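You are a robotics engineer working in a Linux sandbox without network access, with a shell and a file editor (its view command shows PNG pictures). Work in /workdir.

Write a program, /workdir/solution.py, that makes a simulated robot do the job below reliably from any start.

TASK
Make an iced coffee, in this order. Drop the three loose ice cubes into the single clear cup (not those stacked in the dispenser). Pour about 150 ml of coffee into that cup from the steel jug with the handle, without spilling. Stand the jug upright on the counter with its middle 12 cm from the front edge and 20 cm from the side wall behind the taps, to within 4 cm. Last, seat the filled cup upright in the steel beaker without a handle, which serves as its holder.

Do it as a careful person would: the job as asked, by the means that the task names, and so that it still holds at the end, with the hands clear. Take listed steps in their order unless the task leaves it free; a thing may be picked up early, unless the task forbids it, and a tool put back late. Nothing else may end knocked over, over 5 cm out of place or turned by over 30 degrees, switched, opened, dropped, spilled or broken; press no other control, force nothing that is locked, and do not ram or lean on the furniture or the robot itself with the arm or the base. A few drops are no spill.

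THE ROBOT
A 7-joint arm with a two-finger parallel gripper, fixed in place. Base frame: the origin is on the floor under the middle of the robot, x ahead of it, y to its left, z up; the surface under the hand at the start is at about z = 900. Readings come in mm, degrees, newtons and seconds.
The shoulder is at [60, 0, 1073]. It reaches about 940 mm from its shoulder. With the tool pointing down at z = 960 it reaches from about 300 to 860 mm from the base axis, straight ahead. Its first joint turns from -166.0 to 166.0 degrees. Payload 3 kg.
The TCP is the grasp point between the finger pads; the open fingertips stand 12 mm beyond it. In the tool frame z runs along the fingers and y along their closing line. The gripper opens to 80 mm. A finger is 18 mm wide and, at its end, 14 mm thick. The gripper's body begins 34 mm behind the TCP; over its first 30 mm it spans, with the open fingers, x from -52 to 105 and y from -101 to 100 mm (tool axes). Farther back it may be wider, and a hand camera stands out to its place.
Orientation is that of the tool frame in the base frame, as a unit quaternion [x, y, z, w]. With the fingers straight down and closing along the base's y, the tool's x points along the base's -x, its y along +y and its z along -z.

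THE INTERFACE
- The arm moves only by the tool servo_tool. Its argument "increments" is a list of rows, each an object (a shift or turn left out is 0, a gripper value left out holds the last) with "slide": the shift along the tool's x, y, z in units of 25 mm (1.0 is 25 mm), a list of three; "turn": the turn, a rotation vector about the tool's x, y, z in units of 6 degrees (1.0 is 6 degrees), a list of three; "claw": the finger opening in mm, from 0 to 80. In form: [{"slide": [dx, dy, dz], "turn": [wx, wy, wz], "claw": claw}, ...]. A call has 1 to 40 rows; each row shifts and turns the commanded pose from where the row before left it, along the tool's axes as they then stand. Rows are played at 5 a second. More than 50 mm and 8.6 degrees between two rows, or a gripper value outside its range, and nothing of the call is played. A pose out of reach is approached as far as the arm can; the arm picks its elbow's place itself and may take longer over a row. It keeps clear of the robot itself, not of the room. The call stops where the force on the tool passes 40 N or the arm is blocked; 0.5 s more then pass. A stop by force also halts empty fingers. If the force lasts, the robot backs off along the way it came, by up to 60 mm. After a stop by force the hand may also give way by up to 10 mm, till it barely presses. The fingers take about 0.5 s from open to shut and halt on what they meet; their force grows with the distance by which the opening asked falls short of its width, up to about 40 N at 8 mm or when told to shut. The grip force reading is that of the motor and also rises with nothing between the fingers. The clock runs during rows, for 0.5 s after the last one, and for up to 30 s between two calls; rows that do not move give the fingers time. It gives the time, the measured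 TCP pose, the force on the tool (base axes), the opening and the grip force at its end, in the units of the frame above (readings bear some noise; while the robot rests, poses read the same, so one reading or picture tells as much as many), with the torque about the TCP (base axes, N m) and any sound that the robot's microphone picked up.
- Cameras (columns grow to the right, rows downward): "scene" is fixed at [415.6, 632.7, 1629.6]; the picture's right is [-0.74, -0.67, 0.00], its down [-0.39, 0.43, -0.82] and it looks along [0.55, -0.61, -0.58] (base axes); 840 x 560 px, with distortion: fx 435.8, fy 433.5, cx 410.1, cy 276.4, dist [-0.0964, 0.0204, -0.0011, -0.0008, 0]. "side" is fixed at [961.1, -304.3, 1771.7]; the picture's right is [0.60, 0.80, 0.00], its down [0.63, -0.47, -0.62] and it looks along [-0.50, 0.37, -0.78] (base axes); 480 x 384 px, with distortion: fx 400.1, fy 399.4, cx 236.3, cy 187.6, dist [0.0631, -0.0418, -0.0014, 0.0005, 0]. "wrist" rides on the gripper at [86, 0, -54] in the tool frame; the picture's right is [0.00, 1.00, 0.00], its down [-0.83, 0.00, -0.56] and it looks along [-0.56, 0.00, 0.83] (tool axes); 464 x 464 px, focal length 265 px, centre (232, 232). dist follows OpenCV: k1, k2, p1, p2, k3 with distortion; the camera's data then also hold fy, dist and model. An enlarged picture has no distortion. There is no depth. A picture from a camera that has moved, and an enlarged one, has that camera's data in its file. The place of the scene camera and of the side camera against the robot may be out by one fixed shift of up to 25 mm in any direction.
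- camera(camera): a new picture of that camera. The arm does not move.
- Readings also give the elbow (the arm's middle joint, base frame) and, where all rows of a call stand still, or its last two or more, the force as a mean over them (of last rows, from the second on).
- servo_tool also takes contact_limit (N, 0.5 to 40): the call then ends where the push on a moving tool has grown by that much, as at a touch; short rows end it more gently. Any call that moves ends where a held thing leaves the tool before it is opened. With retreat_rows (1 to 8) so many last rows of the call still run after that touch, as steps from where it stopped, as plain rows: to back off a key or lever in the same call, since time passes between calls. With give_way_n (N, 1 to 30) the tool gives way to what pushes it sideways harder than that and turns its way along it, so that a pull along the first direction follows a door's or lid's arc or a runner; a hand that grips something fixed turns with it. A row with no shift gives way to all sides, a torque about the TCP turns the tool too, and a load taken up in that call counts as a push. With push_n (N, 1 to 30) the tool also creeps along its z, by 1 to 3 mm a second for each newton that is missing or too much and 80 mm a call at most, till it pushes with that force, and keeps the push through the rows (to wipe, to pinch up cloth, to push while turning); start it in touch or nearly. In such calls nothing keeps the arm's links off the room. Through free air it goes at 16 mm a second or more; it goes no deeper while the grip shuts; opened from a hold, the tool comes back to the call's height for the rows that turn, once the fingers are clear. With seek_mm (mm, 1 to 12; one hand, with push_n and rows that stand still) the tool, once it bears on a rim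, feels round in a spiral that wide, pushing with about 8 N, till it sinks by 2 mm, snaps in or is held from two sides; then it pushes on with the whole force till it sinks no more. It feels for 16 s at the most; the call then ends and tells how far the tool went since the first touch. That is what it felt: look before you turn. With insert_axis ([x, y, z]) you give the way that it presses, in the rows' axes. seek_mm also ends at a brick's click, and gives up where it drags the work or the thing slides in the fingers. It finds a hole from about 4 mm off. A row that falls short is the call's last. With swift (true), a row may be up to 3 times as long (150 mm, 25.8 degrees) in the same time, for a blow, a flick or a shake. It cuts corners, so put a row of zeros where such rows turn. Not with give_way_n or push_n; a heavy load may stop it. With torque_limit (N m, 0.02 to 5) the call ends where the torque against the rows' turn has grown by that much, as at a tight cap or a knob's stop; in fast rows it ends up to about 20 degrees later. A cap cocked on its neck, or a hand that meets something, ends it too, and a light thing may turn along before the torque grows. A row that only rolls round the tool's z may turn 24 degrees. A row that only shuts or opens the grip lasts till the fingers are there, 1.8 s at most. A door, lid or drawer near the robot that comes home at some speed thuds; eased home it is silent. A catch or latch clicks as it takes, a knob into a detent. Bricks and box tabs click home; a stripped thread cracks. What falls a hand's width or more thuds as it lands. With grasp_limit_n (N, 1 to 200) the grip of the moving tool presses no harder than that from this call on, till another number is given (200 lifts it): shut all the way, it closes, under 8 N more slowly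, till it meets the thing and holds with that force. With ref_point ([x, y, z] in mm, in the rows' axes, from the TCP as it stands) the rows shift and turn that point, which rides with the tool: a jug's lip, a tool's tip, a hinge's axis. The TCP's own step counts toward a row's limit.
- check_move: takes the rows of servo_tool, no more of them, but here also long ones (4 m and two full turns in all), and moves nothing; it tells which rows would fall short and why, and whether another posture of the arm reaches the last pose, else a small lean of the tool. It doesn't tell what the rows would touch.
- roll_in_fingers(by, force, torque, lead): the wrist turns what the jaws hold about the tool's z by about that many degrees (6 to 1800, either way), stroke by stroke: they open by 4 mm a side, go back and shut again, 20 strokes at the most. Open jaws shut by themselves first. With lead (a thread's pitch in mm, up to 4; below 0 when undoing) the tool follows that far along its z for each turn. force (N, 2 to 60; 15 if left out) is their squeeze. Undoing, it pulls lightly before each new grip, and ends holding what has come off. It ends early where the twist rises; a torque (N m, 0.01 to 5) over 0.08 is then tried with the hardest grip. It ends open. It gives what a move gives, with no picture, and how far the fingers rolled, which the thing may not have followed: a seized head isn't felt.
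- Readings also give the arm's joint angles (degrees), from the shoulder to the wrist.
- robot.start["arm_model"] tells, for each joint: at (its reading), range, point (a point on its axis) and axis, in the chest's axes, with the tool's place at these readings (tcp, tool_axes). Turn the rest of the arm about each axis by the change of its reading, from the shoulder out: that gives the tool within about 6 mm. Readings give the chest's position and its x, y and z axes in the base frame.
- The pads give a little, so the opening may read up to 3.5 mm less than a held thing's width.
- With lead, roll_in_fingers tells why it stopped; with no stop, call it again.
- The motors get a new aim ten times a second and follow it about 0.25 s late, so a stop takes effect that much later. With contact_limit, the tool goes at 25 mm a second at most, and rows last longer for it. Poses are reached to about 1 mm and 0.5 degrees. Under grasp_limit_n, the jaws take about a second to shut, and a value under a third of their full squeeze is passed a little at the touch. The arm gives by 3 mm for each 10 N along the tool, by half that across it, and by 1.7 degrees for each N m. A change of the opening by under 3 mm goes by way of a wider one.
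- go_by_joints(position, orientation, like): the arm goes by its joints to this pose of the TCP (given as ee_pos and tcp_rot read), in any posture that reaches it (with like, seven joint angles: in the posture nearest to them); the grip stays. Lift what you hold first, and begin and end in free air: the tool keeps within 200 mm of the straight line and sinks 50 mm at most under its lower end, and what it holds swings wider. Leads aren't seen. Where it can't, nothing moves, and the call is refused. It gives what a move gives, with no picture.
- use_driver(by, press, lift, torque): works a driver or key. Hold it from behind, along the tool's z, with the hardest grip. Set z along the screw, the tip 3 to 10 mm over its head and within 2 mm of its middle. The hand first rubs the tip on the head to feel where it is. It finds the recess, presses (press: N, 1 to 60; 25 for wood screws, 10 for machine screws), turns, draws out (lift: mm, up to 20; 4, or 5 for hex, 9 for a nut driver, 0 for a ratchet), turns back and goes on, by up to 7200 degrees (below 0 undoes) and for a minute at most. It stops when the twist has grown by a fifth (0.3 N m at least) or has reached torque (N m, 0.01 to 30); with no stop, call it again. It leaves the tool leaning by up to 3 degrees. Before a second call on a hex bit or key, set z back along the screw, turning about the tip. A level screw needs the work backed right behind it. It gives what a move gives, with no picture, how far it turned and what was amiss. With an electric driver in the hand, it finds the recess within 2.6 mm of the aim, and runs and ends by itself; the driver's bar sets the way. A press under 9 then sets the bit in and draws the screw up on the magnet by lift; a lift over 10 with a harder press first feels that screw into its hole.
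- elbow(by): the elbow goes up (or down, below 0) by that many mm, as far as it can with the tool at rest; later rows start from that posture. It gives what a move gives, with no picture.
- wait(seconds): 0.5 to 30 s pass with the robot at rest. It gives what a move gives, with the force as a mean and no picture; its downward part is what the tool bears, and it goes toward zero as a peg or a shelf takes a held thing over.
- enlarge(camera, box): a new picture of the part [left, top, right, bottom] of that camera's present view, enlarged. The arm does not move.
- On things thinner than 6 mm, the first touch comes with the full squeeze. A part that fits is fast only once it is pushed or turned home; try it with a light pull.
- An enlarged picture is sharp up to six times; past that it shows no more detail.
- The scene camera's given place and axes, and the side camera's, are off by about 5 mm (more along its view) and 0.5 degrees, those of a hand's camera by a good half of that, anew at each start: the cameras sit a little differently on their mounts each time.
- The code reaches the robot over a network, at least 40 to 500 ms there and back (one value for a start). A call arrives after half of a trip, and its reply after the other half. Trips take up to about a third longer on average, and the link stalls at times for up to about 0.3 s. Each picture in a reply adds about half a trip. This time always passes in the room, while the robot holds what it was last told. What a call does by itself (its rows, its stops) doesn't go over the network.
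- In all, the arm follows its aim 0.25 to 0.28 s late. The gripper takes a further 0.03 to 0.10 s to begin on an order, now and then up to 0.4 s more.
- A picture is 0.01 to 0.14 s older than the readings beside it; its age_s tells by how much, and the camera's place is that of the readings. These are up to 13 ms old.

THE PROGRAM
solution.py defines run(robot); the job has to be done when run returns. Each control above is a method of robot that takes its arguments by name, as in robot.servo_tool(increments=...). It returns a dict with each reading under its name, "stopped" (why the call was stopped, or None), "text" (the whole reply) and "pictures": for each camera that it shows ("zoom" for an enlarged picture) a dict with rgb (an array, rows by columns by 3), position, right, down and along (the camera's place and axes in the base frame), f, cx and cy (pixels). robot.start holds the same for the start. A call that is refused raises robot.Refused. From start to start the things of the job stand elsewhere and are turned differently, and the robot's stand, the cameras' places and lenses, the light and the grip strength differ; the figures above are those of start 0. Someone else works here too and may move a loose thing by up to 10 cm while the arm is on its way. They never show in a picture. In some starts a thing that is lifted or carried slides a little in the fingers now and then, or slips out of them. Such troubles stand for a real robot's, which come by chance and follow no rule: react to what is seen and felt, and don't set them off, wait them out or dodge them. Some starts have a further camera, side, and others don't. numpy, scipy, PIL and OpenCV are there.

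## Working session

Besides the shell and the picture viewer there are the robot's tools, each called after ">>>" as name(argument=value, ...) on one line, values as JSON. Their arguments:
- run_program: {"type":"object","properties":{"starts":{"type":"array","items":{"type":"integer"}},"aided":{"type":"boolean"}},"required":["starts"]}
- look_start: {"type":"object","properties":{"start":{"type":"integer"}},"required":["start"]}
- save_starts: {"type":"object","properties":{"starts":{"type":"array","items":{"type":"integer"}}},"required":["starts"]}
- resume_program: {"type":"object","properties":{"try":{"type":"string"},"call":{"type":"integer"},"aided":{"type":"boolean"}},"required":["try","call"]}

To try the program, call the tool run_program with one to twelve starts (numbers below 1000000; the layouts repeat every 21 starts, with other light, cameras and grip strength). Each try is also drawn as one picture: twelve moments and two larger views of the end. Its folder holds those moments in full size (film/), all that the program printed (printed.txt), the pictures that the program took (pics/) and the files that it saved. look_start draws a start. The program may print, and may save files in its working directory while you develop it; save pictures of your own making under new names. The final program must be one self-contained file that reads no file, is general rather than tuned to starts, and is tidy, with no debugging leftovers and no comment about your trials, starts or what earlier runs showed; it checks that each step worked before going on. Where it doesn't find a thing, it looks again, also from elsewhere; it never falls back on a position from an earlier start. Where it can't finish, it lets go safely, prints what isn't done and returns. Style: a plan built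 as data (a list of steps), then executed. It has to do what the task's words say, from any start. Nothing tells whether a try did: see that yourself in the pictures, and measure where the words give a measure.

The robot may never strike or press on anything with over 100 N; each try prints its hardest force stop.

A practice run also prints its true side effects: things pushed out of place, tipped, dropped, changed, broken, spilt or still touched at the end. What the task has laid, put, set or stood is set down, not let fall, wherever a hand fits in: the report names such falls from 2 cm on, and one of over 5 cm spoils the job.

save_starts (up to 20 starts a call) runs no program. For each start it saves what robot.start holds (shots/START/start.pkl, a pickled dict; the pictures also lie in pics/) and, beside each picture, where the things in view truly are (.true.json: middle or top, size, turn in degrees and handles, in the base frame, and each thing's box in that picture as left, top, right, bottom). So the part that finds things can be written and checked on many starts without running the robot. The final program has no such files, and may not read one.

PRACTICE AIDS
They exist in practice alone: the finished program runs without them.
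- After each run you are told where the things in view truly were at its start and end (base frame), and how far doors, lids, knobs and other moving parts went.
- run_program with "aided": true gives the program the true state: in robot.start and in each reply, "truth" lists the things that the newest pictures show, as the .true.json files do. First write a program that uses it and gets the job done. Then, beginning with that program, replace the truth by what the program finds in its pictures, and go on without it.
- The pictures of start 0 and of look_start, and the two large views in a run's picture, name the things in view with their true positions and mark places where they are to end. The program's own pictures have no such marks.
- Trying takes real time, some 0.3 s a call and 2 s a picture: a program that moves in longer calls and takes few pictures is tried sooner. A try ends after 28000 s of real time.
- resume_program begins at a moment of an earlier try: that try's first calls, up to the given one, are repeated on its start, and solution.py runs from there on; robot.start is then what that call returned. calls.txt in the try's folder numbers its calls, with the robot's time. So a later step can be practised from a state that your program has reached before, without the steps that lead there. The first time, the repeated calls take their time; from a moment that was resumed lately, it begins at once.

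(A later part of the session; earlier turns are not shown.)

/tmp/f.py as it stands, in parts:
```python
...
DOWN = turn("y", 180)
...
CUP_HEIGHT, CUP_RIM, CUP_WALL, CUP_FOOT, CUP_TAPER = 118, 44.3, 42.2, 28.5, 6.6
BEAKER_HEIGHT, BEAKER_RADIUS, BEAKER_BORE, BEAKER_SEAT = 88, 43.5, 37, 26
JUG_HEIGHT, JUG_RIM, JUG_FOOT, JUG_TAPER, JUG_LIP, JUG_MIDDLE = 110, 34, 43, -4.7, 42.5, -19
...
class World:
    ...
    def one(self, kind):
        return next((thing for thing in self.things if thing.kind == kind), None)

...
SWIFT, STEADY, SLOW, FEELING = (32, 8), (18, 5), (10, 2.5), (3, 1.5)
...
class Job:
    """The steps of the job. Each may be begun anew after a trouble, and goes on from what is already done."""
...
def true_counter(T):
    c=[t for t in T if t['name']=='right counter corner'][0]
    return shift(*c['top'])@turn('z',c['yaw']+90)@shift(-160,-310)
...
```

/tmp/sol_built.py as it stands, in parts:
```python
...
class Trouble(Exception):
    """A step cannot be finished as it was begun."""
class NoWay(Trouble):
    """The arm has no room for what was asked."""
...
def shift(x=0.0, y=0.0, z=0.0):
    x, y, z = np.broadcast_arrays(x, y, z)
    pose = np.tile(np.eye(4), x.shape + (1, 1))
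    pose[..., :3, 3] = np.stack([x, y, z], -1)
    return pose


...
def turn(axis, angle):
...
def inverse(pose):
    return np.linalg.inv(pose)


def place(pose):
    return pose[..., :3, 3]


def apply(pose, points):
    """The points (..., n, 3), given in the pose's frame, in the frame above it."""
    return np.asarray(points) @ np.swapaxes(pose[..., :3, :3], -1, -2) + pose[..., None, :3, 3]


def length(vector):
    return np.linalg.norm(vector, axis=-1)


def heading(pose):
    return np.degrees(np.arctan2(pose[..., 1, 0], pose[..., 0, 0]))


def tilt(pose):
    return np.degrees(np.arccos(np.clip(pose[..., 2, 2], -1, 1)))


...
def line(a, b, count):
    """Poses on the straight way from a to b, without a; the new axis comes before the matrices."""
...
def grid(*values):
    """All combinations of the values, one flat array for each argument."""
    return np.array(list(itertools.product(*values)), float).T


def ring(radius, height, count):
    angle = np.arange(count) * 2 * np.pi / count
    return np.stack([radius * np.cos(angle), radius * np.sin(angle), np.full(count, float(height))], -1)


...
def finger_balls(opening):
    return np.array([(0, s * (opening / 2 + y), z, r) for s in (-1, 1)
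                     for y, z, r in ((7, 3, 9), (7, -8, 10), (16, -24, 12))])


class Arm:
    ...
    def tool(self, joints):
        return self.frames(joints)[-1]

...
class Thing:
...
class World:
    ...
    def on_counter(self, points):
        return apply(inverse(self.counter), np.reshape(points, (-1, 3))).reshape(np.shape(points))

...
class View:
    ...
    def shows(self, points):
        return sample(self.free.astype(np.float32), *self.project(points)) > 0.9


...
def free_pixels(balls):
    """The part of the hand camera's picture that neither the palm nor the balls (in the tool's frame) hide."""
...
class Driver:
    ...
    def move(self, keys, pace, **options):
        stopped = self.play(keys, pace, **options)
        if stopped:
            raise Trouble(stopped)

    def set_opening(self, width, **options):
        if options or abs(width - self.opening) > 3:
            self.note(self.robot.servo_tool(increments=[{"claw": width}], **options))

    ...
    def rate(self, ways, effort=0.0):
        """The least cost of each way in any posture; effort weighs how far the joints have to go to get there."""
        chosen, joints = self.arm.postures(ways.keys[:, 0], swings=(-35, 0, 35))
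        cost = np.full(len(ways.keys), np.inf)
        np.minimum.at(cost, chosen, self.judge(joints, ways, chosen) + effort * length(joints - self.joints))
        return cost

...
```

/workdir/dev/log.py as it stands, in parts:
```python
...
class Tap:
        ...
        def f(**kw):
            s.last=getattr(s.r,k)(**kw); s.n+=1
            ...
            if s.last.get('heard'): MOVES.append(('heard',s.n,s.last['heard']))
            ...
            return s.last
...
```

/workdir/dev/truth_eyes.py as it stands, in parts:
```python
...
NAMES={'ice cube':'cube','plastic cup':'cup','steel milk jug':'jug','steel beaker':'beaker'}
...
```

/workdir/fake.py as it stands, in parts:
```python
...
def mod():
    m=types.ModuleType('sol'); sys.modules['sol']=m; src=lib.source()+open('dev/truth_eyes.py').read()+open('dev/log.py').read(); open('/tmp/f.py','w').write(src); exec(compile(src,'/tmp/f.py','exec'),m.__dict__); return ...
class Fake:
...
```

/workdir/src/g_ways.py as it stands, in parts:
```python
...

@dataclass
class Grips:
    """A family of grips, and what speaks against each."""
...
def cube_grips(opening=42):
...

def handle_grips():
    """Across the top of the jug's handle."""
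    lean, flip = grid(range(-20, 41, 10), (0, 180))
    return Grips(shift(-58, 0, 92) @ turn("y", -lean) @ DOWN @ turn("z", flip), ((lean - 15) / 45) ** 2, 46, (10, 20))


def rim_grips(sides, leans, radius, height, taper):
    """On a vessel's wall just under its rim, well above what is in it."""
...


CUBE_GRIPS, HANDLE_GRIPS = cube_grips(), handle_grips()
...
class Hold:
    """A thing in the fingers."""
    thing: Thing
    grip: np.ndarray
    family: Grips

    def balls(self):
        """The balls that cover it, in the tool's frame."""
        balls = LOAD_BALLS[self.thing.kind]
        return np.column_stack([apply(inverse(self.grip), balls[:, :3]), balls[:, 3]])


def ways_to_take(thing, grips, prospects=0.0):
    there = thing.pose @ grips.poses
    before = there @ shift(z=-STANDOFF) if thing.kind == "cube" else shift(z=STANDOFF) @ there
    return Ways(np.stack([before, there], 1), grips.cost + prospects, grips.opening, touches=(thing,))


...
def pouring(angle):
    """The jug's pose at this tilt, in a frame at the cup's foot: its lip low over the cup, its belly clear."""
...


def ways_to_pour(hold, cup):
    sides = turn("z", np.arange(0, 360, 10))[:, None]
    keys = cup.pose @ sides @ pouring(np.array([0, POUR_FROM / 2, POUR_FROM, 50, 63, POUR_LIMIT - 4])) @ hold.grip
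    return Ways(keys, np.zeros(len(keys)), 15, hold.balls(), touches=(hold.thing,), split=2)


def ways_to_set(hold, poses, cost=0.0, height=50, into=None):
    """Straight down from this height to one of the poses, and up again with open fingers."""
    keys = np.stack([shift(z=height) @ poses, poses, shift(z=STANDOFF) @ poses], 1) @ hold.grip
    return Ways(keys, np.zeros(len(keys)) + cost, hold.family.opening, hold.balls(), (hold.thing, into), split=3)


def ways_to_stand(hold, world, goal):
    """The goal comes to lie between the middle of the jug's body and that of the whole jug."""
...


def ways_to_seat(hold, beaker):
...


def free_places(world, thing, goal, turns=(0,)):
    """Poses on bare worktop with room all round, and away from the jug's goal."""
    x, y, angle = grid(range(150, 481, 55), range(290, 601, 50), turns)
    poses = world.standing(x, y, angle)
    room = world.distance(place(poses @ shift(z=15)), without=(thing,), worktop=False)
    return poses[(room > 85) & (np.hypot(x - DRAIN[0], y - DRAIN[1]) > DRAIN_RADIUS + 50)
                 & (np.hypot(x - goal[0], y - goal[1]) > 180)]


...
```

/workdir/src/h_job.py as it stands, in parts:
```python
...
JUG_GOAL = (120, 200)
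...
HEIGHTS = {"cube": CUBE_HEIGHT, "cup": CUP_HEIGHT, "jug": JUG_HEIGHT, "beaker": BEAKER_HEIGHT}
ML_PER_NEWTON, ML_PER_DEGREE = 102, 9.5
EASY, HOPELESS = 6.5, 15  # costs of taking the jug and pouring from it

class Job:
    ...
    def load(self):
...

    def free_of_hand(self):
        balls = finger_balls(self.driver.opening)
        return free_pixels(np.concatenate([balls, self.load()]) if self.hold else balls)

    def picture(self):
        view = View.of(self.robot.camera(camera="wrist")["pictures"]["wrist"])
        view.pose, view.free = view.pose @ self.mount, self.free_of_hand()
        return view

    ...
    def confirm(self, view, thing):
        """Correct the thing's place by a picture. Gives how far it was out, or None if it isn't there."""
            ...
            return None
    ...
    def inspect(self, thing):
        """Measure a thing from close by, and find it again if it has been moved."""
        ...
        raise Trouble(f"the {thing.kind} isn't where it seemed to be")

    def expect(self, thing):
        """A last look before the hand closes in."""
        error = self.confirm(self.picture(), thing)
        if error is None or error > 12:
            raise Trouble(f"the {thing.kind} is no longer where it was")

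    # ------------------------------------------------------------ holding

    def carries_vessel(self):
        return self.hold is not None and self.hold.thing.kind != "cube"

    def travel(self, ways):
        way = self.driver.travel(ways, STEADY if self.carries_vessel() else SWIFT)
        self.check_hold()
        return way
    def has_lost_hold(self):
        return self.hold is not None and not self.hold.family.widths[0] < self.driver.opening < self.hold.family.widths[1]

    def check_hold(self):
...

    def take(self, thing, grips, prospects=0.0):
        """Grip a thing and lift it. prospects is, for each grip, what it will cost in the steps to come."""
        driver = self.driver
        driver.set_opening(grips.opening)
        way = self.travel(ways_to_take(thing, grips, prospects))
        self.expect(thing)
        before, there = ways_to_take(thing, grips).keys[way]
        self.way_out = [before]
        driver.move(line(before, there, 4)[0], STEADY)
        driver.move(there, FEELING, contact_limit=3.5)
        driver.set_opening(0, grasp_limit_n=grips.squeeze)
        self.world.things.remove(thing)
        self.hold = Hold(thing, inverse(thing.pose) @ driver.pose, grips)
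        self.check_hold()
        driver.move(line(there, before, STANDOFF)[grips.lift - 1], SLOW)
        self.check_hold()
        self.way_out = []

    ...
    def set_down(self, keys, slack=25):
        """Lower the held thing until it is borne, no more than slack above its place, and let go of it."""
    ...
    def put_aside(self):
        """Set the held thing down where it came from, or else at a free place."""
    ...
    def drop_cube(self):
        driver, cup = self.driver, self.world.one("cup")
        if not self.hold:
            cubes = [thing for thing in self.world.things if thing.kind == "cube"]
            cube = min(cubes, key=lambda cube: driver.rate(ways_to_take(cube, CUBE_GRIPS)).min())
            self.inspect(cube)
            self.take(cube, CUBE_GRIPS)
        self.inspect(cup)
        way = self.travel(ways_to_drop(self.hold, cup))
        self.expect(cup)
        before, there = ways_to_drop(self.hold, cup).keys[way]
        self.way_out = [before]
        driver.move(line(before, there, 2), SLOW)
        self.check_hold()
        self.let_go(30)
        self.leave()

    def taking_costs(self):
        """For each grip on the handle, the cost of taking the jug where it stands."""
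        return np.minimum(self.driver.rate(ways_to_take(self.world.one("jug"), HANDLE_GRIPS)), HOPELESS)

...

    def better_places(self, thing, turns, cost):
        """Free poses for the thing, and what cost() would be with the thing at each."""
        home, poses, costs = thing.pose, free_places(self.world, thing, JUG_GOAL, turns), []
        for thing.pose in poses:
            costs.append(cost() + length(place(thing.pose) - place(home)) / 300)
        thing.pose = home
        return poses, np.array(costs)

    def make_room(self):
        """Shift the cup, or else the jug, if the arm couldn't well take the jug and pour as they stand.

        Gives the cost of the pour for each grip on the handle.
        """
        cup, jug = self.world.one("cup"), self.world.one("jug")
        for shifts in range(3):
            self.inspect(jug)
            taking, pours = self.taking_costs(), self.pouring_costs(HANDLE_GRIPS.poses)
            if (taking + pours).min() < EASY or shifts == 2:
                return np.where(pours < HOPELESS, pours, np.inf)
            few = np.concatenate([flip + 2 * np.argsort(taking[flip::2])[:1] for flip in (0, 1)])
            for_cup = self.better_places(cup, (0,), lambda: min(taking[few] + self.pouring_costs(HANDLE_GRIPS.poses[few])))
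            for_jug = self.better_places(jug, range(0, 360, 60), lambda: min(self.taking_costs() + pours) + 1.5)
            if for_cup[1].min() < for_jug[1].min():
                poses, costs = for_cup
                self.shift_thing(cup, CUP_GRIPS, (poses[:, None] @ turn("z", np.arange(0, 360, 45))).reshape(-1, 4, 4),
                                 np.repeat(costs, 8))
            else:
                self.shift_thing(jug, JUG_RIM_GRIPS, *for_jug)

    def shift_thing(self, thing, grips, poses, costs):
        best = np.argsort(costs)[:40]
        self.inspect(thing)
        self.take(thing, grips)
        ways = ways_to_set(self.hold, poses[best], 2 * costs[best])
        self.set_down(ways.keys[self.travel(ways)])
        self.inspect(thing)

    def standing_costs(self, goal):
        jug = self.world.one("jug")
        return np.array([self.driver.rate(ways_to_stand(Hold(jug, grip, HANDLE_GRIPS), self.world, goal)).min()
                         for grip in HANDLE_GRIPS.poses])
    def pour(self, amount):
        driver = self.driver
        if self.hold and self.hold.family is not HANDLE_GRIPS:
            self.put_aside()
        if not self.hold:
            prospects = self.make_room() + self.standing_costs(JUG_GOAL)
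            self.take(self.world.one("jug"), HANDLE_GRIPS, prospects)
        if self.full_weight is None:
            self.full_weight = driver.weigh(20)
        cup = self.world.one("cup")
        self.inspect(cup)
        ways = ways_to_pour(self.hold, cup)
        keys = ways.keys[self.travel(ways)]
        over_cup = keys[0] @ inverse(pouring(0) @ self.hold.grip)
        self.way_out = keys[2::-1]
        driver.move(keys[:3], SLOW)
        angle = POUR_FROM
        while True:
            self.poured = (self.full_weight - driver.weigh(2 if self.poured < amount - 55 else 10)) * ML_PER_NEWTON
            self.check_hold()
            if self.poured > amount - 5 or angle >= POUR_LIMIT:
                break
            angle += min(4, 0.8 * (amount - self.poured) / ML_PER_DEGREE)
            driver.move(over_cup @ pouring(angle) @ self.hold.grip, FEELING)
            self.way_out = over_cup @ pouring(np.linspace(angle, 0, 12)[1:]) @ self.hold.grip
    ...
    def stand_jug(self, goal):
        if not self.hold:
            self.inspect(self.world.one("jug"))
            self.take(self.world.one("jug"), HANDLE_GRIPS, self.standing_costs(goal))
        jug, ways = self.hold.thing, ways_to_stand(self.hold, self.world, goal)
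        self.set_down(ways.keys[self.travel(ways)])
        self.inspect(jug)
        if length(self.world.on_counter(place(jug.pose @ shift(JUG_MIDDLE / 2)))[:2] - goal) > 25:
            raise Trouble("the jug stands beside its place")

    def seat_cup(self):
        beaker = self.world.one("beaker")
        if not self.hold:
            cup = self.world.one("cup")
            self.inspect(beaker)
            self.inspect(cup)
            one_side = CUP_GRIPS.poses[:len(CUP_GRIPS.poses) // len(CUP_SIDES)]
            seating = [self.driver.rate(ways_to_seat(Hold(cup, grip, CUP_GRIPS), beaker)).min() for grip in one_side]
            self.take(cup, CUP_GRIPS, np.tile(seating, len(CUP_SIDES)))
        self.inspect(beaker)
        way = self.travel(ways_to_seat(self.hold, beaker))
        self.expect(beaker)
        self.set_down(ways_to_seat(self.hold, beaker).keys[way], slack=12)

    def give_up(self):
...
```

View /workdir/v/m.png

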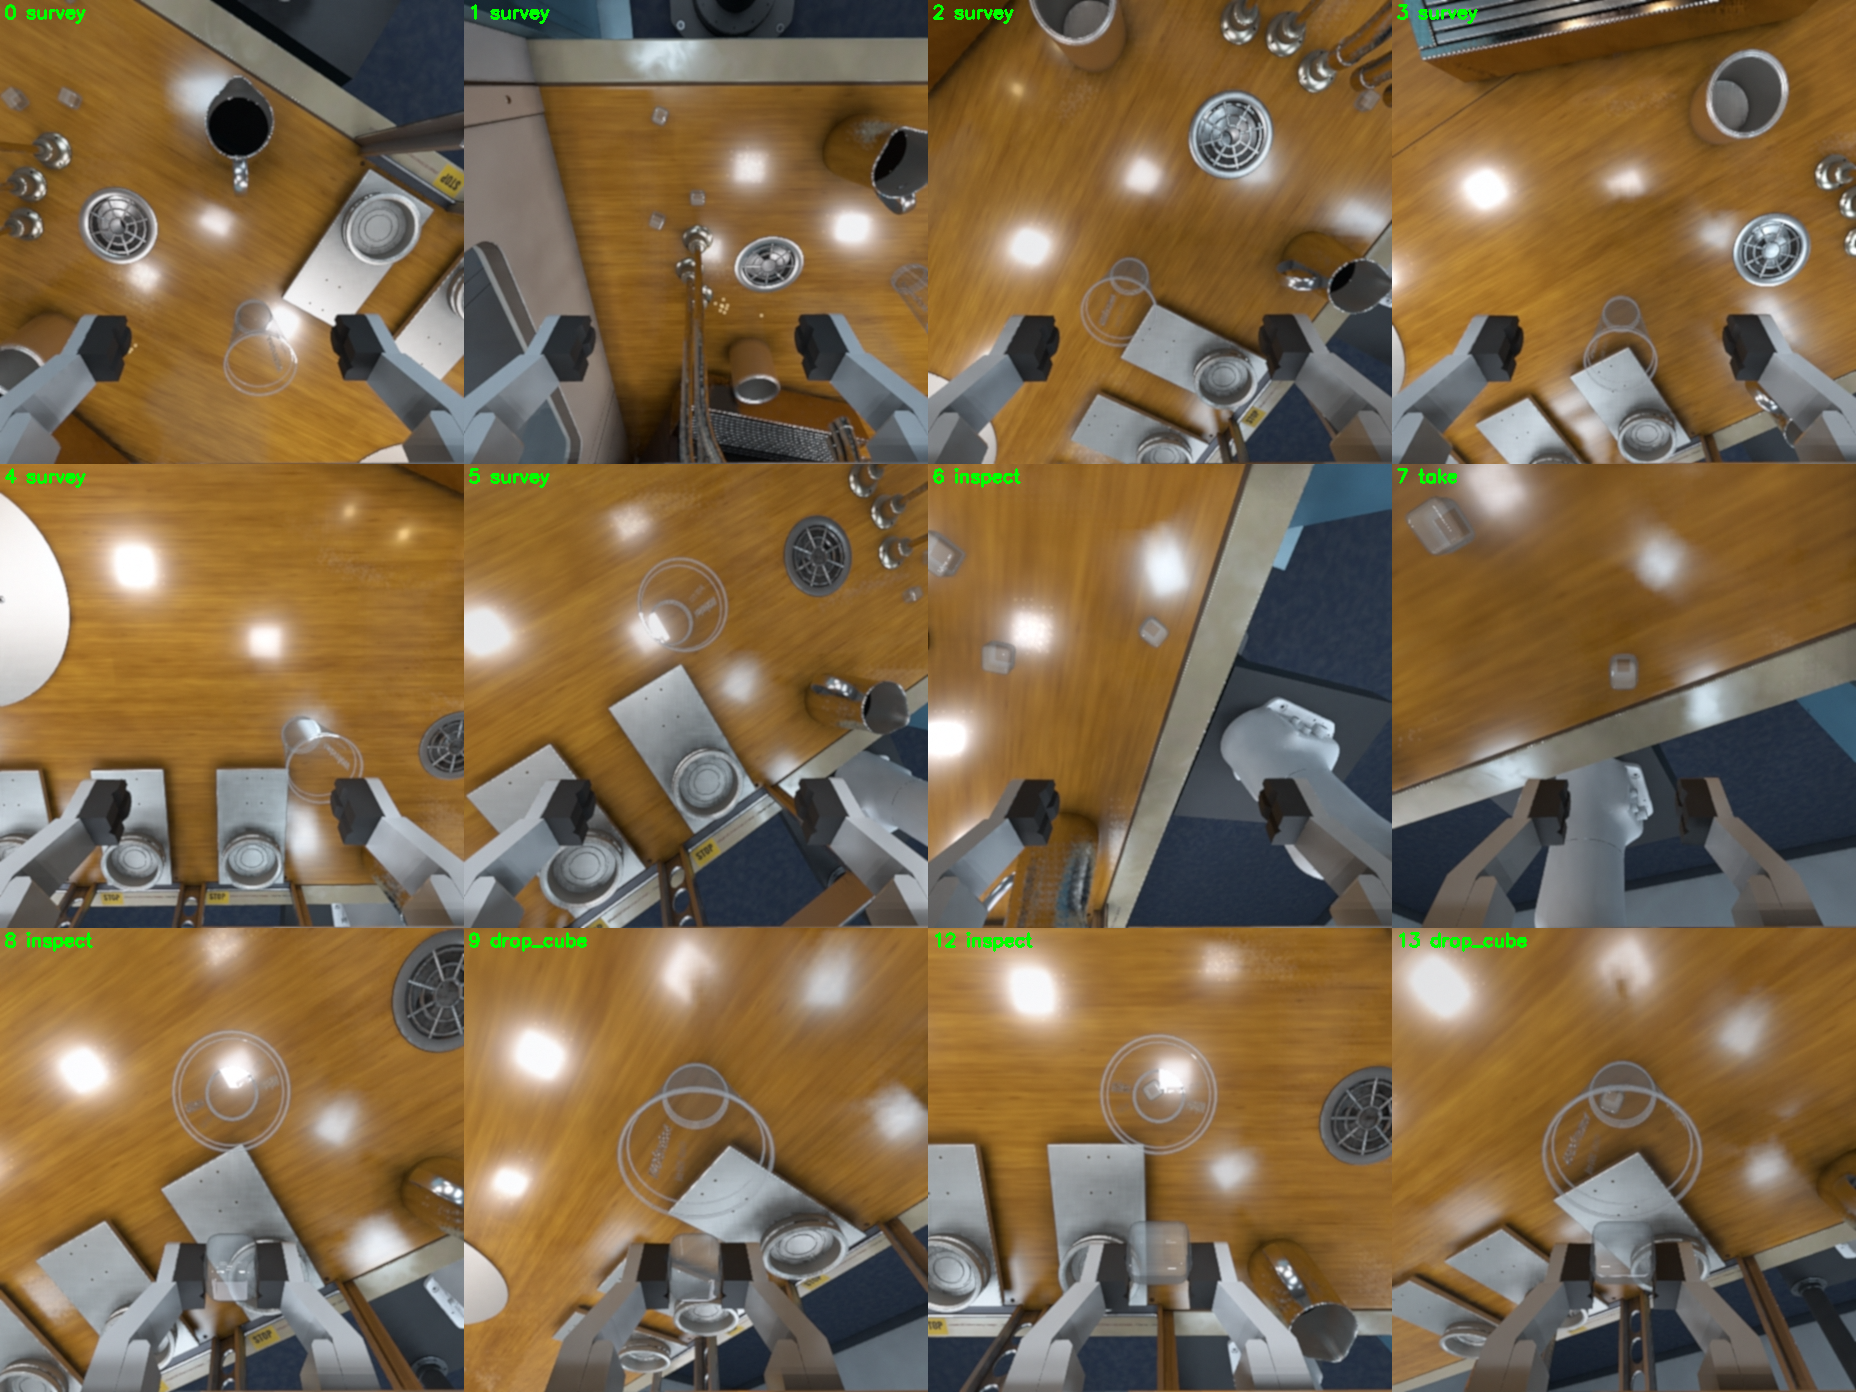

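```bash
cd /workdir; cp -r src src_v1; python3 - <<'E'
s=open('src/g_ways.py').read()
a=s.index('def handle_grips'); b=s.index('@dataclass\nclass Hold')
s=s[:a]+'''def rim_grips(side, lean, flip, radius, height, taper):
    """On a vessel's wall just under its rim, well above what is in it."""
    on_wall = shift(0, radius, height) @ turn("x", -taper) @ shift(z=np.abs(lean) / 15 - 14)
    return Grips(turn("z", side) @ on_wall @ turn("y", lean) @ DOWN @ turn("z", flip), (lean / 35) ** 2, 28, (1, 7))


def jug_grips():
    """Left or right of the handle and leaning back, best with the camera toward the spout.

    A pinch on the handle itself can't keep the full jug from swinging.
    """
    right, back, lean, blind = grid((0, 1), (0, 15, 30, 45), (0, 15, 30, 45), (0, 1))
    grips = rim_grips(np.where(right, 180 - back, back), np.where(right, lean, -lean), 180 * (right == blind),
                      JUG_RIM, JUG_HEIGHT, JUG_TAPER)
    grips.cost = ((lean - 30) / 25) ** 2 + 3 * blind
    return grips


CUP_SIDES = range(0, 360, 15)
CUP_GRIPS = rim_grips(*grid(CUP_SIDES, range(-45, 46, 15), (0, 180)), CUP_WALL, CUP_HEIGHT, CUP_TAPER)
CUBE_GRIPS, JUG_GRIPS = cube_grips(), jug_grips()
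GRIPS = {"cube": CUBE_GRIPS, "cup": CUP_GRIPS, "jug": JUG_GRIPS}


'''+s[b:]
s=s.replace('''    grip: np.ndarray
    family: Grips
''','''    grip: np.ndarray
''').replace('''def ways_to_take(thing, grips, prospects=0.0):
''','''def ways_to_take(thing, prospects=0.0):
    grips = GRIPS[thing.kind]
''').replace('hold.family.opening','GRIPS[hold.thing.kind].opening').replace("np.arange(0, 360, 10))[:, None]\n    keys = cup","np.arange(0, 360, 15))[:, None]\n    keys = cup").replace("np.zeros(len(keys)), 15, hold.balls()","np.zeros(len(keys)), 5, hold.balls()")
s=s.replace('''def free_places(world, thing, goal, turns=(0,)):''','''def free_places(world, thing, goal):''').replace('''    x, y, angle = grid(range(150, 481, 55), range(290, 601, 50), turns)
    poses = world.standing(x, y, angle)''','''    x, y = grid(range(150, 481, 55), range(290, 601, 50))
    poses = world.standing(x, y)''')
open('src/g_ways.py','w').write(s)

s=open('src/h_job.py').read()
a=s.index('    def expect(self'); b=s.index('    # ------------------------------------------------------------ holding')
s=s[:a]+'''    def expect(self, thing, tolerance=12):
        """A last look before the hand closes in, if enough of the thing is in sight."""
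        view = self.picture()
        if view.shows(apply(thing.pose, outline(thing.kind))).mean() > 0.3:
            error = self.confirm(view, thing)
            if error is None or error > tolerance:
                raise Trouble(f"the {thing.kind} is no longer where it was")

    def measure_hold(self):
        """See how the vessel sits in the fingers now."""
        view = self.picture(past_load=False)
        grip = fit_grip(view, self.driver.pose, self.hold)
        if grip is None:
            raise NoWay(f"the {self.hold.thing.kind} doesn't sit in the fingers as it should")
        self.hold.grip = grip

'''+s[b:]
s=s.replace('''    def free_of_hand(self):
        balls = finger_balls(self.driver.opening)
        return free_pixels(np.concatenate([balls, self.load()]) if self.hold else balls)

    def picture(self):''','''    def free_of_hand(self, past_load=True):
        balls = finger_balls(self.driver.opening)
        return free_pixels(np.concatenate([balls, self.load()]) if self.hold and past_load else balls)

    def picture(self, past_load=True):''').replace('self.free_of_hand()\n        return view','self.free_of_hand(past_load)\n        return view')
s=s.replace('''        return self.hold is not None and not self.hold.family.widths[0] < self.driver.opening < self.hold.family.widths[1]
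''','''        if not self.hold:
            return False
        least, most = GRIPS[self.hold.thing.kind].widths
        return not least < self.driver.opening < most
''')
s=s.replace('''    def take(self, thing, grips, prospects=0.0):''','''    def take(self, thing, prospects=0.0):''').replace('''        driver = self.driver
        driver.set_opening(grips.opening)
        way = self.travel(ways_to_take(thing, grips, prospects))''','''        driver, grips = self.driver, GRIPS[thing.kind]
        driver.set_opening(grips.opening)
        way = self.travel(ways_to_take(thing, prospects))''').replace('ways_to_take(thing, grips).keys','ways_to_take(thing).keys')
s=s.replace('''        driver.set_opening(0, grasp_limit_n=grips.squeeze)
''','''        self.expect(thing, 6)
        driver.set_opening(0, grasp_limit_n=grips.squeeze)
''').replace('@ driver.pose, grips)','@ driver.pose)').replace('hold.family.opening','GRIPS[hold.thing.kind].opening')
s=s.replace('ways_to_take(cube, CUBE_GRIPS)','ways_to_take(cube)').replace('self.take(cube, CUBE_GRIPS)','self.take(cube)')
s=s.replace('''        driver.move(line(before, there, 2), SLOW)
        self.check_hold()
''','''        driver.move(line(before, there, 2), SLOW)
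        self.expect(cup)
        self.check_hold()
''')
a=s.index('    def taking_costs'); b=s.index('        if self.full_weight is None')
s=s[:a]+'''    def jug_costs(self, ways_with, among):
        """For each of the jug's grips, the least cost of the ways that ways_with(hold) gives."""
        costs = np.full(len(JUG_GRIPS.poses), np.inf)
        for k in among:
            costs[k] = self.driver.rate(ways_with(Hold(self.world.one("jug"), JUG_GRIPS.poses[k]))).min()
        return costs

    def shift_cup(self, cup, cost):
        """Set the cup down at the free place at which cost() is least."""
        home, poses, costs = cup.pose, free_places(self.world, cup, JUG_GOAL), []
        for cup.pose in poses:
            costs.append(cost() + length(place(cup.pose) - place(home)) / 300)
        cup.pose = home
        best = np.argsort(costs)[:5]
        self.inspect(cup)
        self.take(cup)
        poses = (poses[best, None] @ turn("z", np.arange(0, 360, 45))).reshape(-1, 4, 4)
        ways = ways_to_set(self.hold, poses, 2 * np.repeat(np.take(costs, best), 8))
        self.set_down(ways.keys[self.travel(ways)])
        self.inspect(cup)

    def take_jug_to_pour(self):
        """Take the jug by a grip that serves to the end; first shift the cup if there is no room to pour."""
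        jug, cup = self.world.one("jug"), self.world.one("cup")

        def pouring_costs(among):
            return self.jug_costs(lambda hold: ways_to_pour(hold, cup), among)

        for may_shift in (True, False):
            self.inspect(jug)
            taking = self.driver.rate(ways_to_take(jug))
            best = np.argsort(taking)[:20]
            standing = self.jug_costs(lambda hold: ways_to_stand(hold, self.world, JUG_GOAL), best)
            pours = pouring_costs(best)
            if (taking + pours + standing).min() < (taking + standing).min() + HARD_POUR or not may_shift:
                return self.take(jug, pours + standing)
            few = np.argsort(taking + standing)[:3]
            self.shift_cup(cup, lambda: (taking + standing + pouring_costs(few)).min())

    def pour(self, amount):
        driver = self.driver
        if self.hold and self.hold.thing.kind != "jug":
            self.put_aside()
        if not self.hold:
            self.take_jug_to_pour()
'''+s[b:]
s=s.replace('''        ways = ways_to_pour(self.hold, cup)
        keys = ways.keys[self.travel(ways)]
        over_cup = keys[0] @ inverse(pouring(0) @ self.hold.grip)
        self.way_out = keys[2::-1]
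        driver.move(keys[:3], SLOW)
''','''        way = self.travel(ways_to_pour(self.hold, cup))
        self.measure_hold()
        self.expect(cup)
        keys = ways_to_pour(self.hold, cup).keys[way]
        over_cup = keys[0] @ inverse(pouring(0) @ self.hold.grip)
        self.way_out = keys[2::-1]
        driver.move(keys[:3], SLOW)
        self.measure_hold()
        self.expect(cup, 6)
''')
s=s.replace('''            self.inspect(self.world.one("jug"))
            self.take(self.world.one("jug"), HANDLE_GRIPS, self.standing_costs(goal))
        jug, ways = self.hold.thing, ways_to_stand(self.hold, self.world, goal)
        self.set_down(ways.keys[self.travel(ways)])
''','''            self.inspect(self.world.one("jug"))
            standing = self.jug_costs(lambda hold: ways_to_stand(hold, self.world, goal), range(len(JUG_GRIPS.poses)))
            self.take(self.world.one("jug"), standing)
        jug, way = self.hold.thing, self.travel(ways_to_stand(self.hold, self.world, goal))
        self.measure_hold()
        self.set_down(ways_to_stand(self.hold, self.world, goal).keys[way])
''')
s=s.replace('Hold(cup, grip, CUP_GRIPS)','Hold(cup, grip)').replace('self.take(cup, CUP_GRIPS, np','self.take(cup, np')
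s=s.replace('''        self.expect(beaker)
        self.set_down(ways_to_seat(self.hold, beaker).keys[way], slack=12)
''','''        self.measure_hold()
        self.expect(beaker)
        cup = self.hold.thing
        self.set_down(ways_to_seat(self.hold, beaker).keys[way], slack=12)
        cup.pose = cup.pose @ shift(z=BEAKER_SEAT)
        self.inspect(cup)
''')
s=s.replace("EASY, HOPELESS = 6.5, 15  # costs of taking the jug and pouring from it","HARD_POUR = 6")
open('src/h_job.py','w').write(s)
s=open('dev/truth_eyes.py').read()
s+='''
def outline(kind): return ring({'cube':10,'cup':43,'jug':34,'beaker':42}[kind],HEIGHTS[kind],24)
def fit_grip(view,tool,hold):
    p=tool@inverse(hold.grip); c=place(p@(shift(-19,0,55) if hold.thing.kind=='jug' else shift(0,0,59)))
    for t in view.truth:
        if NAMES.get(t['name'])==hold.thing.kind:
            e=p[:3,:3].T@(np.array(t['centre'])-c)
            if length(e)>5 or abs(tilt(p)-t['tilt'])>3: print('   in hand',hold.thing.kind,e.round(),'tilt',round(tilt(p)),t['tilt'])
    return hold.grip
'''
open('dev/truth_eyes.py','w').write(s)
E
cat fake.py | head -70
```

```text
import sys,pickle,numpy as np,lib,types,copy,time
from lay import truth
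from scipy.spatial.transform import Rotation as Rot
def mod():
    m=types.ModuleType('sol'); sys.modules['sol']=m; src=lib.source()+open('dev/truth_eyes.py').read()+open('dev/log.py').read(); open('/tmp/f.py','w').write(src); exec(compile(src,'/tmp/f.py','exec'),m.__dict__); return m
class Fake:
    class Refused(Exception): pass
    def __init__(s,S,i,jit=0):
        s.S=S; s.start=pickle.load(open(f'shots/{i}/start.pkl','rb')); s.arm=S.Arm(s.start); s.q=np.array(s.start['joint angles'],float); s.T=s.arm.tool(s.q); s.op=80; s.t=0
        T=truth(i); s.start['truth']=T; s.th=[[S.NAMES[t['name']],S.true_pose(t),t['name']] for t in T if t['name'] in S.NAMES]; s.held=None; s.ml=0; s.rooms=[]; s.w=S.World(S.true_counter(T)); s.info=[]
        rng=np.random.default_rng(jit)
        if jit:
            for t in s.th:
                for _ in range(50):
                    p=S.shift(*rng.uniform(-70,70,2))@t[1]@S.turn('z',rng.uniform(0,360)); s.w.things=[S.Thing(o[0],o[1]) for o in s.th if o is not t]
                    B=np.array([(x,0,20,r) for x,r,_,_ in S.CYLINDERS[t[0]]]); u=s.w.on_counter(S.place(p))
                    if s.w.clearance(p[None],B,worktop=False)[0]>15 and u[0]>(60 if t[0]=='cube' else 85) and np.hypot(*p[:2,3])<max(np.hypot(*t[1][:2,3])+20,880): t[1]=p; break
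            s.w.things=[]
    def rep(s,**k):
        S=s.S; tr=[]
        for t in s.th:
            p=s.T@s.g if t is s.held else t[1]; c=S.place(p@S.shift(-19 if t[0]=='jug' else 0))
            tr.append(dict(name=t[2],centre=c,yaw=S.heading(p)+(180 if t[0]=='jug' else 0),tilt=0,foot_top_z=[p[2,3]]))
        return dict(time=s.t,ee_pos=S.place(s.T),tcp_rot=Rot.from_matrix(s.T[:3,:3]).as_quat(),opening=s.op,stopped=None,truth=tr,torque=[0,0,0],**{'joint angles':s.q})|k
    def camera(s,camera):
        c=s.T@s.S.CAMERA_IN_TOOL; r=s.rep(); r['pictures']={'wrist':dict(right=c[:3,0],down=c[:3,1],along=c[:3,2],position=c[:3,3],f=265.4,cx=232,cy=232,rgb=np.zeros((2,2,3),np.uint8))}; return r
    def wait(s,seconds):
        s.t+=seconds
        if s.held and s.held[0]=='jug': s.ml=max(s.ml,(s.S.tilt(s.T@s.g)-53)*9)
        return s.rep(**{'mean force':[0,0,{'jug':-4.5+s.ml/102,'cup':-1.9,'cube':-.08,None:0}[s.held and s.held[0]]]})
    def servo_tool(s,increments,contact_limit=None,**k):
        S=s.S; assert len(increments)<=40; s.t+=.6; Q=[]; stop=None
        for r in increments:
            s.t+=.2
            if 'claw' in r:
                s.op=r['claw']
                if s.op==0:
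                    t=min([t for t in s.th if t[1][2,3]<905],key=lambda t:S.length(S.place(t[1]@S.shift(z=S.HEIGHTS[t[0]]))-S.place(s.T))); s.held=t; s.g=S.inverse(s.T)@t[1]; s.op={'cube':20,'jug':15 if np.hypot(*(S.inverse(t[1])@s.T)[:2,3])>45 else 2,'cup':2.3}[t[0]]
                    s.info.append(f"{t[0][:3]}{180-S.tilt(s.T):.0f}")
                elif s.held: s.held[1]=s.T@s.g; s.held=None
                continue
            assert np.linalg.norm(r['slide'])<=2 and np.linalg.norm(r['turn'])*6<=8.6
            s.T=s.T@S.at(np.multiply(r['slide'],25))@S.turned(np.radians(np.multiply(r['turn'],6))); s.q,ok=s.arm.solve(s.q,s.T,4); Q.append(s.q)
            if not ok: s.T=s.arm.tool(s.q); stop='short'; break
            if contact_limit and s.held and (s.T@s.g)[2,3]<(926 if s.held[0]=='cup' and any(t[0]=='beaker' and np.hypot(*(t[1]-s.T@s.g)[:2,3])<9 for t in s.th) else 900): stop='as much as was asked'; break
        if Q:
            Q=np.array(Q); s.w.things=[S.Thing(t[0],t[1]) for t in s.th if t is not s.held and t[1][2,3]<905]
            a=s.w.arm_clearance(s.arm,Q).min(); s.w.things=[]
            s.rooms.append((a,s.w.clearance(s.arm.tool(Q),S.HAND_BALLS).min(),-s.arm.strain(Q).max(),-abs(Q[:,2]).max()))
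        return s.rep(stopped=stop)
if __name__=='__main__':
    import io,contextlib
    for a in sys.argv[1:]:
        i,j=(list(map(int,a.split(':')))+[0])[:2]; S=mod(); f=Fake(S,i,j); o=io.StringIO(); S.pickle=types.SimpleNamespace(dump=lambda *a:0)
        with contextlib.redirect_stdout(o): S.run(f)
        L=o.getvalue().splitlines(); print(a,'t',round(f.t),L[-1],'rooms',np.min(f.rooms,0).round(1),' '.join(f.info),[l[:70] for l in L[:-1] if not l.startswith(('done','poured'))][:3],flush=True)
```

```bash
cd /workdir; export OMP_NUM_THREADS=1; (python3 fake.py $(seq 0 2 20) > /tmp/f0.txt 2>&1 & python3 fake.py $(seq 1 2 20) > /tmp/f1.txt 2>&1; wait); sort -n /tmp/f0.txt /tmp/f1.txt | cut -c1-260
```

```text
0 t 331 cpu 14 pictures 42 rooms [ 32.6  16.3  -0.7 -32.3] cub0 cub20 cub10 jug16 cup7 ['   in hand jug [  0.   0. -55.] tilt 0 0', '   in hand jug [ -0.   0. -55.] tilt 38 0', '   in hand jug [  0.  -0. -55.] tilt 0 0']
1 t 371 cpu 15 pictures 47 rooms [ 46.1  33.6  -0.1 -33.9] cub0 cub0 cub20 cup16 jug30 cup7 ['   in hand jug [ -0.   0. -55.] tilt 0 0', '   in hand jug [ -0.   0. -55.] tilt 38 0', '   in hand jug [ -0.  -0. -55.] tilt 0 0']
2 t 341 cpu 11 pictures 42 rooms [ 45.7  27.5  -0.1 -44.1] cub0 cub0 cub22 jug45 cup45 ['   in hand jug [  0.   0. -55.] tilt 0 0', '   in hand jug [  0.   0. -55.] tilt 38 0', '   in hand jug [  0.  -0. -55.] tilt 0 0']
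3 t 335 cpu 12 pictures 42 rooms [ 23.   19.2  -0.2 -71.3] cub0 cub0 cub20 jug45 cup31 ['   in hand jug [  0.   0. -55.] tilt 0 0', '   in hand jug [  0.  -0. -55.] tilt 38 0', '   in hand jug [  0.  -0. -55.] tilt 0 0']
4 t 327 cpu 13 pictures 42 rooms [ 49.4  19.9  -0.3 -40.7] cub0 cub20 cub22 jug30 cup7 ['   in hand jug [ -0.  -0. -55.] tilt 0 0', '   in hand jug [ -0.  -0. -55.] tilt 38 0', '   in hand jug [  0.   0. -55.] tilt 0 0']
5 t 328 cpu 13 pictures 42 rooms [ 32.7  20.8  -0.4 -36.5] cub20 cub10 cub22 jug30 cup45 ['   in hand jug [  0.   0. -55.] tilt 0 0', '   in hand jug [  0.  -0. -55.] tilt 38 0', '   in hand jug [  0.  -0. -55.] tilt 0 0']
6 t 335 cpu 12 pictures 42 rooms [ 47.4  18.6  -0.3 -82.6] cub0 cub0 cub10 jug30 cup7 ['   in hand jug [ -0.  -0. -55.] tilt 0 0', '   in hand jug [ -0.   0. -55.] tilt 38 0', '   in hand jug [ -0.  -0. -55.] tilt 0 0']
7 t 377 cpu 15 pictures 47 rooms [ 33.3  17.2  -0.3 -50.1] cub0 cub0 cub20 cup7 jug30 cup7 ['   in hand jug [ -0.  -0. -55.] tilt 0 0', '   in hand jug [  0.  -0. -55.] tilt 38 0', '   in hand jug [  0.   0. -55.] tilt 0 0']
8 t 317 cpu 12 pictures 42 rooms [ 41.   23.   -0.3 -44.3] cub0 cub22 cub20 jug5 cup7 ['   in hand jug [ -0.   0. -55.] tilt 0 0', '   in hand jug [ -0.   0. -55.] tilt 38 0', '   in hand jug [ -0.   0. -55.] tilt 0 0']
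9 t 334 cpu 11 pictures 42 rooms [ 27.9   9.2  -0.1 -41.4] cub0 cub20 cub22 jug5 cup7 ['   in hand jug [ -0.   0. -55.] tilt 0 0', '   in hand jug [ -0.   0. -55.] tilt 38 0', '   in hand jug [ -0.   0. -55.] tilt 0 0']
10 t 329 cpu 12 pictures 42 rooms [ 50.1  22.1  -0.2 -71.4] cub0 cub20 cub20 jug30 cup7 ['   in hand jug [ -0.  -0. -55.] tilt 0 0', '   in hand jug [ -0.  -0. -55.] tilt 38 0', '   in hand jug [ -0.  -0. -55.] tilt 0 0']
11 t 332 cpu 11 pictures 42 rooms [ 49.5  23.   -0.1 -39.4] cub0 cub0 cub20 jug45 cup7 ['   in hand jug [  0.  -0. -55.] tilt 0 0', '   in hand jug [  0.   0. -55.] tilt 38 0', '   in hand jug [  0.  -0. -55.] tilt 0 0']
12 t 260 cpu 23 pictures 44 rooms [ 63.6  32.9  -0.2 -31. ] cub0 cub0 cub0 cup16 cup16 cup16 cup16 cup16 ['pour the coffee: no clear way leads there', 'pour the coffee: no clear way leads there', 'pour the coffee: no clear way leads there']
13 t 317 cpu 11 pictures 42 rooms [ 30.6  16.2  -0.1 -50.2] cub0 cub0 cub22 jug30 cup31 ['   in hand jug [  0.  -0. -55.] tilt 0 0', '   in hand jug [ -0.  -0. -55.] tilt 38 0', '   in hand jug [ -0.  -0. -55.] tilt 0 0']
14 t 344 cpu 12 pictures 42 rooms [ 30.1  16.2  -0.4 -64.4] cub0 cub20 cub10 jug30 cup7 ['   in hand jug [ -0.   0. -55.] tilt 0 0', '   in hand jug [  0.   0. -55.] tilt 38 0', '   in hand jug [ -0.   0. -55.] tilt 0 0']
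15 t 342 cpu 11 pictures 42 rooms [ 49.9  23.   -0.2 -46.6] cub0 cub20 cub20 jug30 cup7 ['   in hand jug [ -0.  -0. -55.] tilt 0 0', '   in hand jug [ -0.   0. -55.] tilt 38 0', '   in hand jug [ -0.  -0. -55.] tilt 0 0']
16 t 337 cpu 12 pictures 42 rooms [ 32.7  29.8  -0.1 -52.3] cub20 cub20 cub0 jug30 cup31 ['   in hand jug [  0.  -0. -55.] tilt 0 0', '   in hand jug [  0.  -0. -55.] tilt 38 0', '   in hand jug [  0.  -0. -55.] tilt 0 0']
17 t 376 cpu 14 pictures 47 rooms [ 25.3  23.   -0.1 -36.4] cub20 cub20 cub20 cup31 jug30 cup7 ['   in hand jug [  0.  -0. -55.] tilt 0 0', '   in hand jug [  0.  -0. -55.] tilt 38 0', '   in hand jug [  0.  -0. -55.] tilt 0 0']
18 t 365 cpu 16 pictures 47 rooms [ 43.5  23.   -0.1 -22.3] cub0 cub0 cub20 cup7 jug5 cup7 ['   in hand jug [ -0.  -0. -55.] tilt 0 0', '   in hand jug [ -0.  -0. -55.] tilt 38 0', '   in hand jug [ -0.  -0. -55.] tilt 0 0']
19 t 330 cpu 13 pictures 42 rooms [ 32.7  21.   -0.4 -52.8] cub10 cub0 cub41 jug16 cup31 ['   in hand jug [ -0.   0. -55.] tilt 0 0', '   in hand jug [ -0.   0. -55.] tilt 38 0', '   in hand jug [ -0.  -0. -55.] tilt 0 0']
20 t 350 cpu 12 pictures 42 rooms [ 34.7  20.1  -0.7 -52.2] cub0 cub0 cub22 jug5 cup31 ['   in hand jug [  0.  -0. -55.] tilt 0 0', '   in hand jug [  0.   0. -55.] tilt 38 0', '   in hand jug [ -0.  -0. -55.] tilt 0 0']
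```

```bash
cd /workdir; cat > a4.py <<'E'
import fake,sys,numpy as np
np.set_printoptions(precision=1,suppress=True,linewidth=220)
a=sys.argv[1]; i,j=(list(map(int,a.split(':')))+[0])[:2]; S=fake.mod(); f=fake.Fake(S,i,j); globals().update({k:v for k,v in vars(S).items() if k[0]!='_'})
job=Job(f); w=job.world; w.counter=true_counter(f.start['truth']); w.unseen=0; w.things=[Thing(t[0],t[1]) for t in f.th if t[0]!='cube']
jug,cup=w.one('jug'),w.one('cup'); print(w.on_counter(place(jug.pose)),heading(inverse(w.counter)@jug.pose),w.on_counter(place(cup.pose)),w.on_counter(np.zeros(3)))
t=job.driver.rate(ways_to_take(jug)); P=grid((0, 1), (0, 15, 30, 45), (0, 15, 30, 45), (0, 1)).T
ok=np.where(np.isfinite(t))[0]; st=job.jug_costs(lambda h:ways_to_stand(h,w,JUG_GOAL),ok); po=job.jug_costs(lambda h:ways_to_pour(h,cup),ok)
for k in ok: print(P[k],t[k].round(1),st[k].round(1),po[k].round(1))
sides,leans=range(-45,226,15),range(-45,46,15)
G=rim_grips(*grid(sides,leans,(0,180)),JUG_RIM,JUG_HEIGHT,JUG_TAPER); GRIPS['jug']=G; t=job.driver.rate(ways_to_take(jug)); P=grid(sides,leans,(0,180)).T
for k in np.argsort(t)[:12]: print(P[k],t[k].round(1))
E
OMP_NUM_THREADS=1 python3 a4.py 12
```

```text
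[119.  510.8   0. ] -45.0 [488.1 442.9   0. ] [-300.3  389.9 -900. ]
[0. 0. 0. 0.] 2.2 0.0 inf
[ 0. 15.  0.  0.] 2.7 0.0 inf
[ 0. 30.  0.  0.] 3.3 0.0 inf
[ 0. 45.  0.  0.] 4.3 0.0 inf
[ 0. 45.  0.  1.] 8.1 0.0 inf
[1. 0. 0. 0.] 2.0 0.0 inf
[ 1. 15.  0.  0.] 2.5 0.0 inf
[ 1. 30.  0.  0.] 3.4 0.0 inf
[ 1. 45.  0.  0.] 4.3 0.0 inf
[-30.  15. 180.] 0.3
[210. -15.   0.] 0.3
[195. -15.   0.] 0.3
[195.   0.   0.] 0.3
[-15.  15. 180.] 0.3
[210.   0.   0.] 0.3
[210.   0. 180.] 0.3
[180. -15.   0.] 0.3
[-45.  15. 180.] 0.4
[  0.  15. 180.] 0.4
[225. -15.   0.] 0.4
[225. -15. 180.] 0.4
```

```bash
cd /workdir; python3 - <<'E'
s=open('src/g_ways.py').read()
a=s.index('def jug_grips'); b=s.index('CUP_SIDES =')
s=s[:a]+'''def jug_grips():
    """Left or right of the handle, best leaning back with the camera toward the spout; and which of them can pour.

    A pinch on the handle itself can't keep the full jug from swinging.
    """
    right, back, lean, blind = grid((0, 1), range(-30, 46, 15), range(-30, 46, 15), (0, 1))
    grips = rim_grips(np.where(right, 180 - back, back), np.where(right, lean, -lean), 180 * (right == blind),
                      JUG_RIM, JUG_HEIGHT, JUG_TAPER)
    can_pour = (back >= 0) & (lean >= 0) & ((blind > 0) | (back + lean >= 30))
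    grips.cost = np.where(can_pour, ((lean - 30) / 25) ** 2 + 3 * blind, 3 + grips.cost)
    return grips, np.flatnonzero(can_pour)


'''+s[b:]
s=s.replace("CUBE_GRIPS, JUG_GRIPS = cube_grips(), jug_grips()","JUG_GRIPS, POURING_GRIPS = jug_grips()").replace('"cube": CUBE_GRIPS','"cube": cube_grips()')
s=s.replace('''def free_places(world, thing, goal):''','''def free_places(world, thing, goal, turns=(0,)):''').replace('''    x, y = grid(range(150, 481, 55), range(290, 601, 50))
    poses = world.standing(x, y)''','''    x, y, angle = grid(range(150, 481, 55), range(290, 601, 50), turns)
    poses = world.standing(x, y, angle)''')
open('src/g_ways.py','w').write(s)
s=open('src/h_job.py').read()
a=s.index('    def shift_cup'); b=s.index('    def pour(self')
s=s[:a]+'''    def better_places(self, thing, turns, cost):
        """Free poses for the thing, and what cost() would be with the thing at each."""
        home, poses, costs = thing.pose, free_places(self.world, thing, JUG_GOAL, turns), []
        for thing.pose in poses:
            costs.append(cost() + length(place(thing.pose) - place(home)) / 300)
        thing.pose = home
        return poses, np.array(costs)

    def shift_thing(self, thing, poses, costs):
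        best = np.argsort(costs)[:40]
        self.inspect(thing)
        self.take(thing)
        ways = ways_to_set(self.hold, poses[best], 2 * costs[best])
        self.set_down(ways.keys[self.travel(ways)])
        self.inspect(thing)

    def take_jug_to_pour(self):
        """Take the jug by a grip that serves to the end; first shift the cup or the jug if there is no room."""
        jug, cup = self.world.one("jug"), self.world.one("cup")

        def taking():
            return self.driver.rate(ways_to_take(jug))

        def pours(among):
            return self.jug_costs(lambda hold: ways_to_pour(hold, cup), among)

        standing = self.jug_costs(lambda hold: ways_to_stand(hold, self.world, JUG_GOAL), POURING_GRIPS)
        for shifts in range(3):
            self.inspect(jug)
            handling = taking() + standing
            pouring_here = pours(np.argsort(handling)[:20])
            if (handling + pouring_here).min() < HARD_POUR or shifts == 2:
                return self.take(jug, standing + pouring_here)
            poses, costs = self.better_places(cup, (0,), lambda: min(handling + pours(np.argsort(handling)[:4])))
            if costs.min() < HARD_POUR:
                turns = turn("z", np.arange(0, 360, 45))
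                self.shift_thing(cup, (poses[:, None] @ turns).reshape(-1, 4, 4), np.repeat(costs, len(turns)))
            else:
                rest = standing + np.minimum(pours(POURING_GRIPS), HARD_POUR)
                self.shift_thing(jug, *self.better_places(jug, range(0, 360, 60), lambda: min(taking() + rest)))

'''+s[b:]
s=s.replace("HARD_POUR = 6","HARD_POUR = 10")
open('src/h_job.py','w').write(s)
s=open('fake.py').read()
s=s.replace("S.place(p@S.shift(-19 if t[0]=='jug' else 0))","S.place(p@S.shift(-19 if t[0]=='jug' else 0,0,S.HEIGHTS[t[0]]/2))").replace("tilt=0,foot","tilt=S.tilt(p),foot")
open('fake.py','w').write(s)
E
export OMP_NUM_THREADS=1; (python3 fake.py 12 0 2 18 20 12:1 12:2 > /tmp/f0.txt 2>&1 & python3 fake.py 1 7 9 17 19 8 1:2 > /tmp/f1.txt 2>&1; wait); sort -n /tmp/f0.txt /tmp/f1.txt | cut -c1-260
```

```text
0 t 331 cpu 15 pictures 42 rooms [ 32.6  16.3  -0.7 -32.3] cub0 cub20 cub10 jug16 cup7 []
1 t 371 cpu 16 pictures 47 rooms [ 46.1  33.6  -0.1 -33.9] cub0 cub0 cub20 cup16 jug30 cup7 []
1:2 t 369 cpu 17 pictures 46 rooms [ 23.1  27.5  -0.3 -82.3] cub0 cub20 cub22 jug5 jug45 cup16 ['pour the coffee: no clear way leads there']
2 t 343 cpu 12 pictures 42 rooms [ 45.5  27.5  -0.1 -43.4] cub0 cub0 cub22 jug45 cup45 []
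7 t 377 cpu 16 pictures 47 rooms [ 33.3  17.2  -0.3 -50.1] cub0 cub0 cub20 cup7 jug30 cup7 []
8 t 317 cpu 13 pictures 42 rooms [ 41.   23.   -0.3 -44.3] cub0 cub22 cub20 jug5 cup7 []
9 t 334 cpu 13 pictures 42 rooms [ 27.9   9.2  -0.1 -41.4] cub0 cub20 cub22 jug5 cup7 []
12 t 359 cpu 17 pictures 47 rooms [ 32.8  19.   -0.2 -56.1] cub0 cub0 cub0 cup16 jug5 cup7 []
12:1 t 356 cpu 16 pictures 47 rooms [ 37.8  23.   -0.4 -67.2] cub0 cub20 cub0 cup16 jug45 cup7 []
12:2 t 367 cpu 17 pictures 47 rooms [ 34.7  23.   -0.2 -69. ] cub0 cub10 cub20 cup16 jug16 cup7 []
17 t 376 cpu 16 pictures 47 rooms [ 25.3  23.   -0.1 -36.4] cub20 cub20 cub20 cup31 jug30 cup7 []
18 t 378 cpu 29 pictures 44 rooms [ 43.5  23.   -0.1 -36.9] cub0 cub0 cub20 jug5 jug5 jug5 jug5 jug5 ['pour the coffee: no clear way leads there', 'pour the coffee: no clear way leads there', 'pour the coffee: no clear way leads there']
19 t 330 cpu 15 pictures 42 rooms [ 32.7  21.   -0.4 -52.8] cub10 cub0 cub41 jug16 cup31 []
20 t 350 cpu 12 pictures 42 rooms [ 34.7  20.1  -0.7 -52.2] cub0 cub0 cub22 jug5 cup31 []
```

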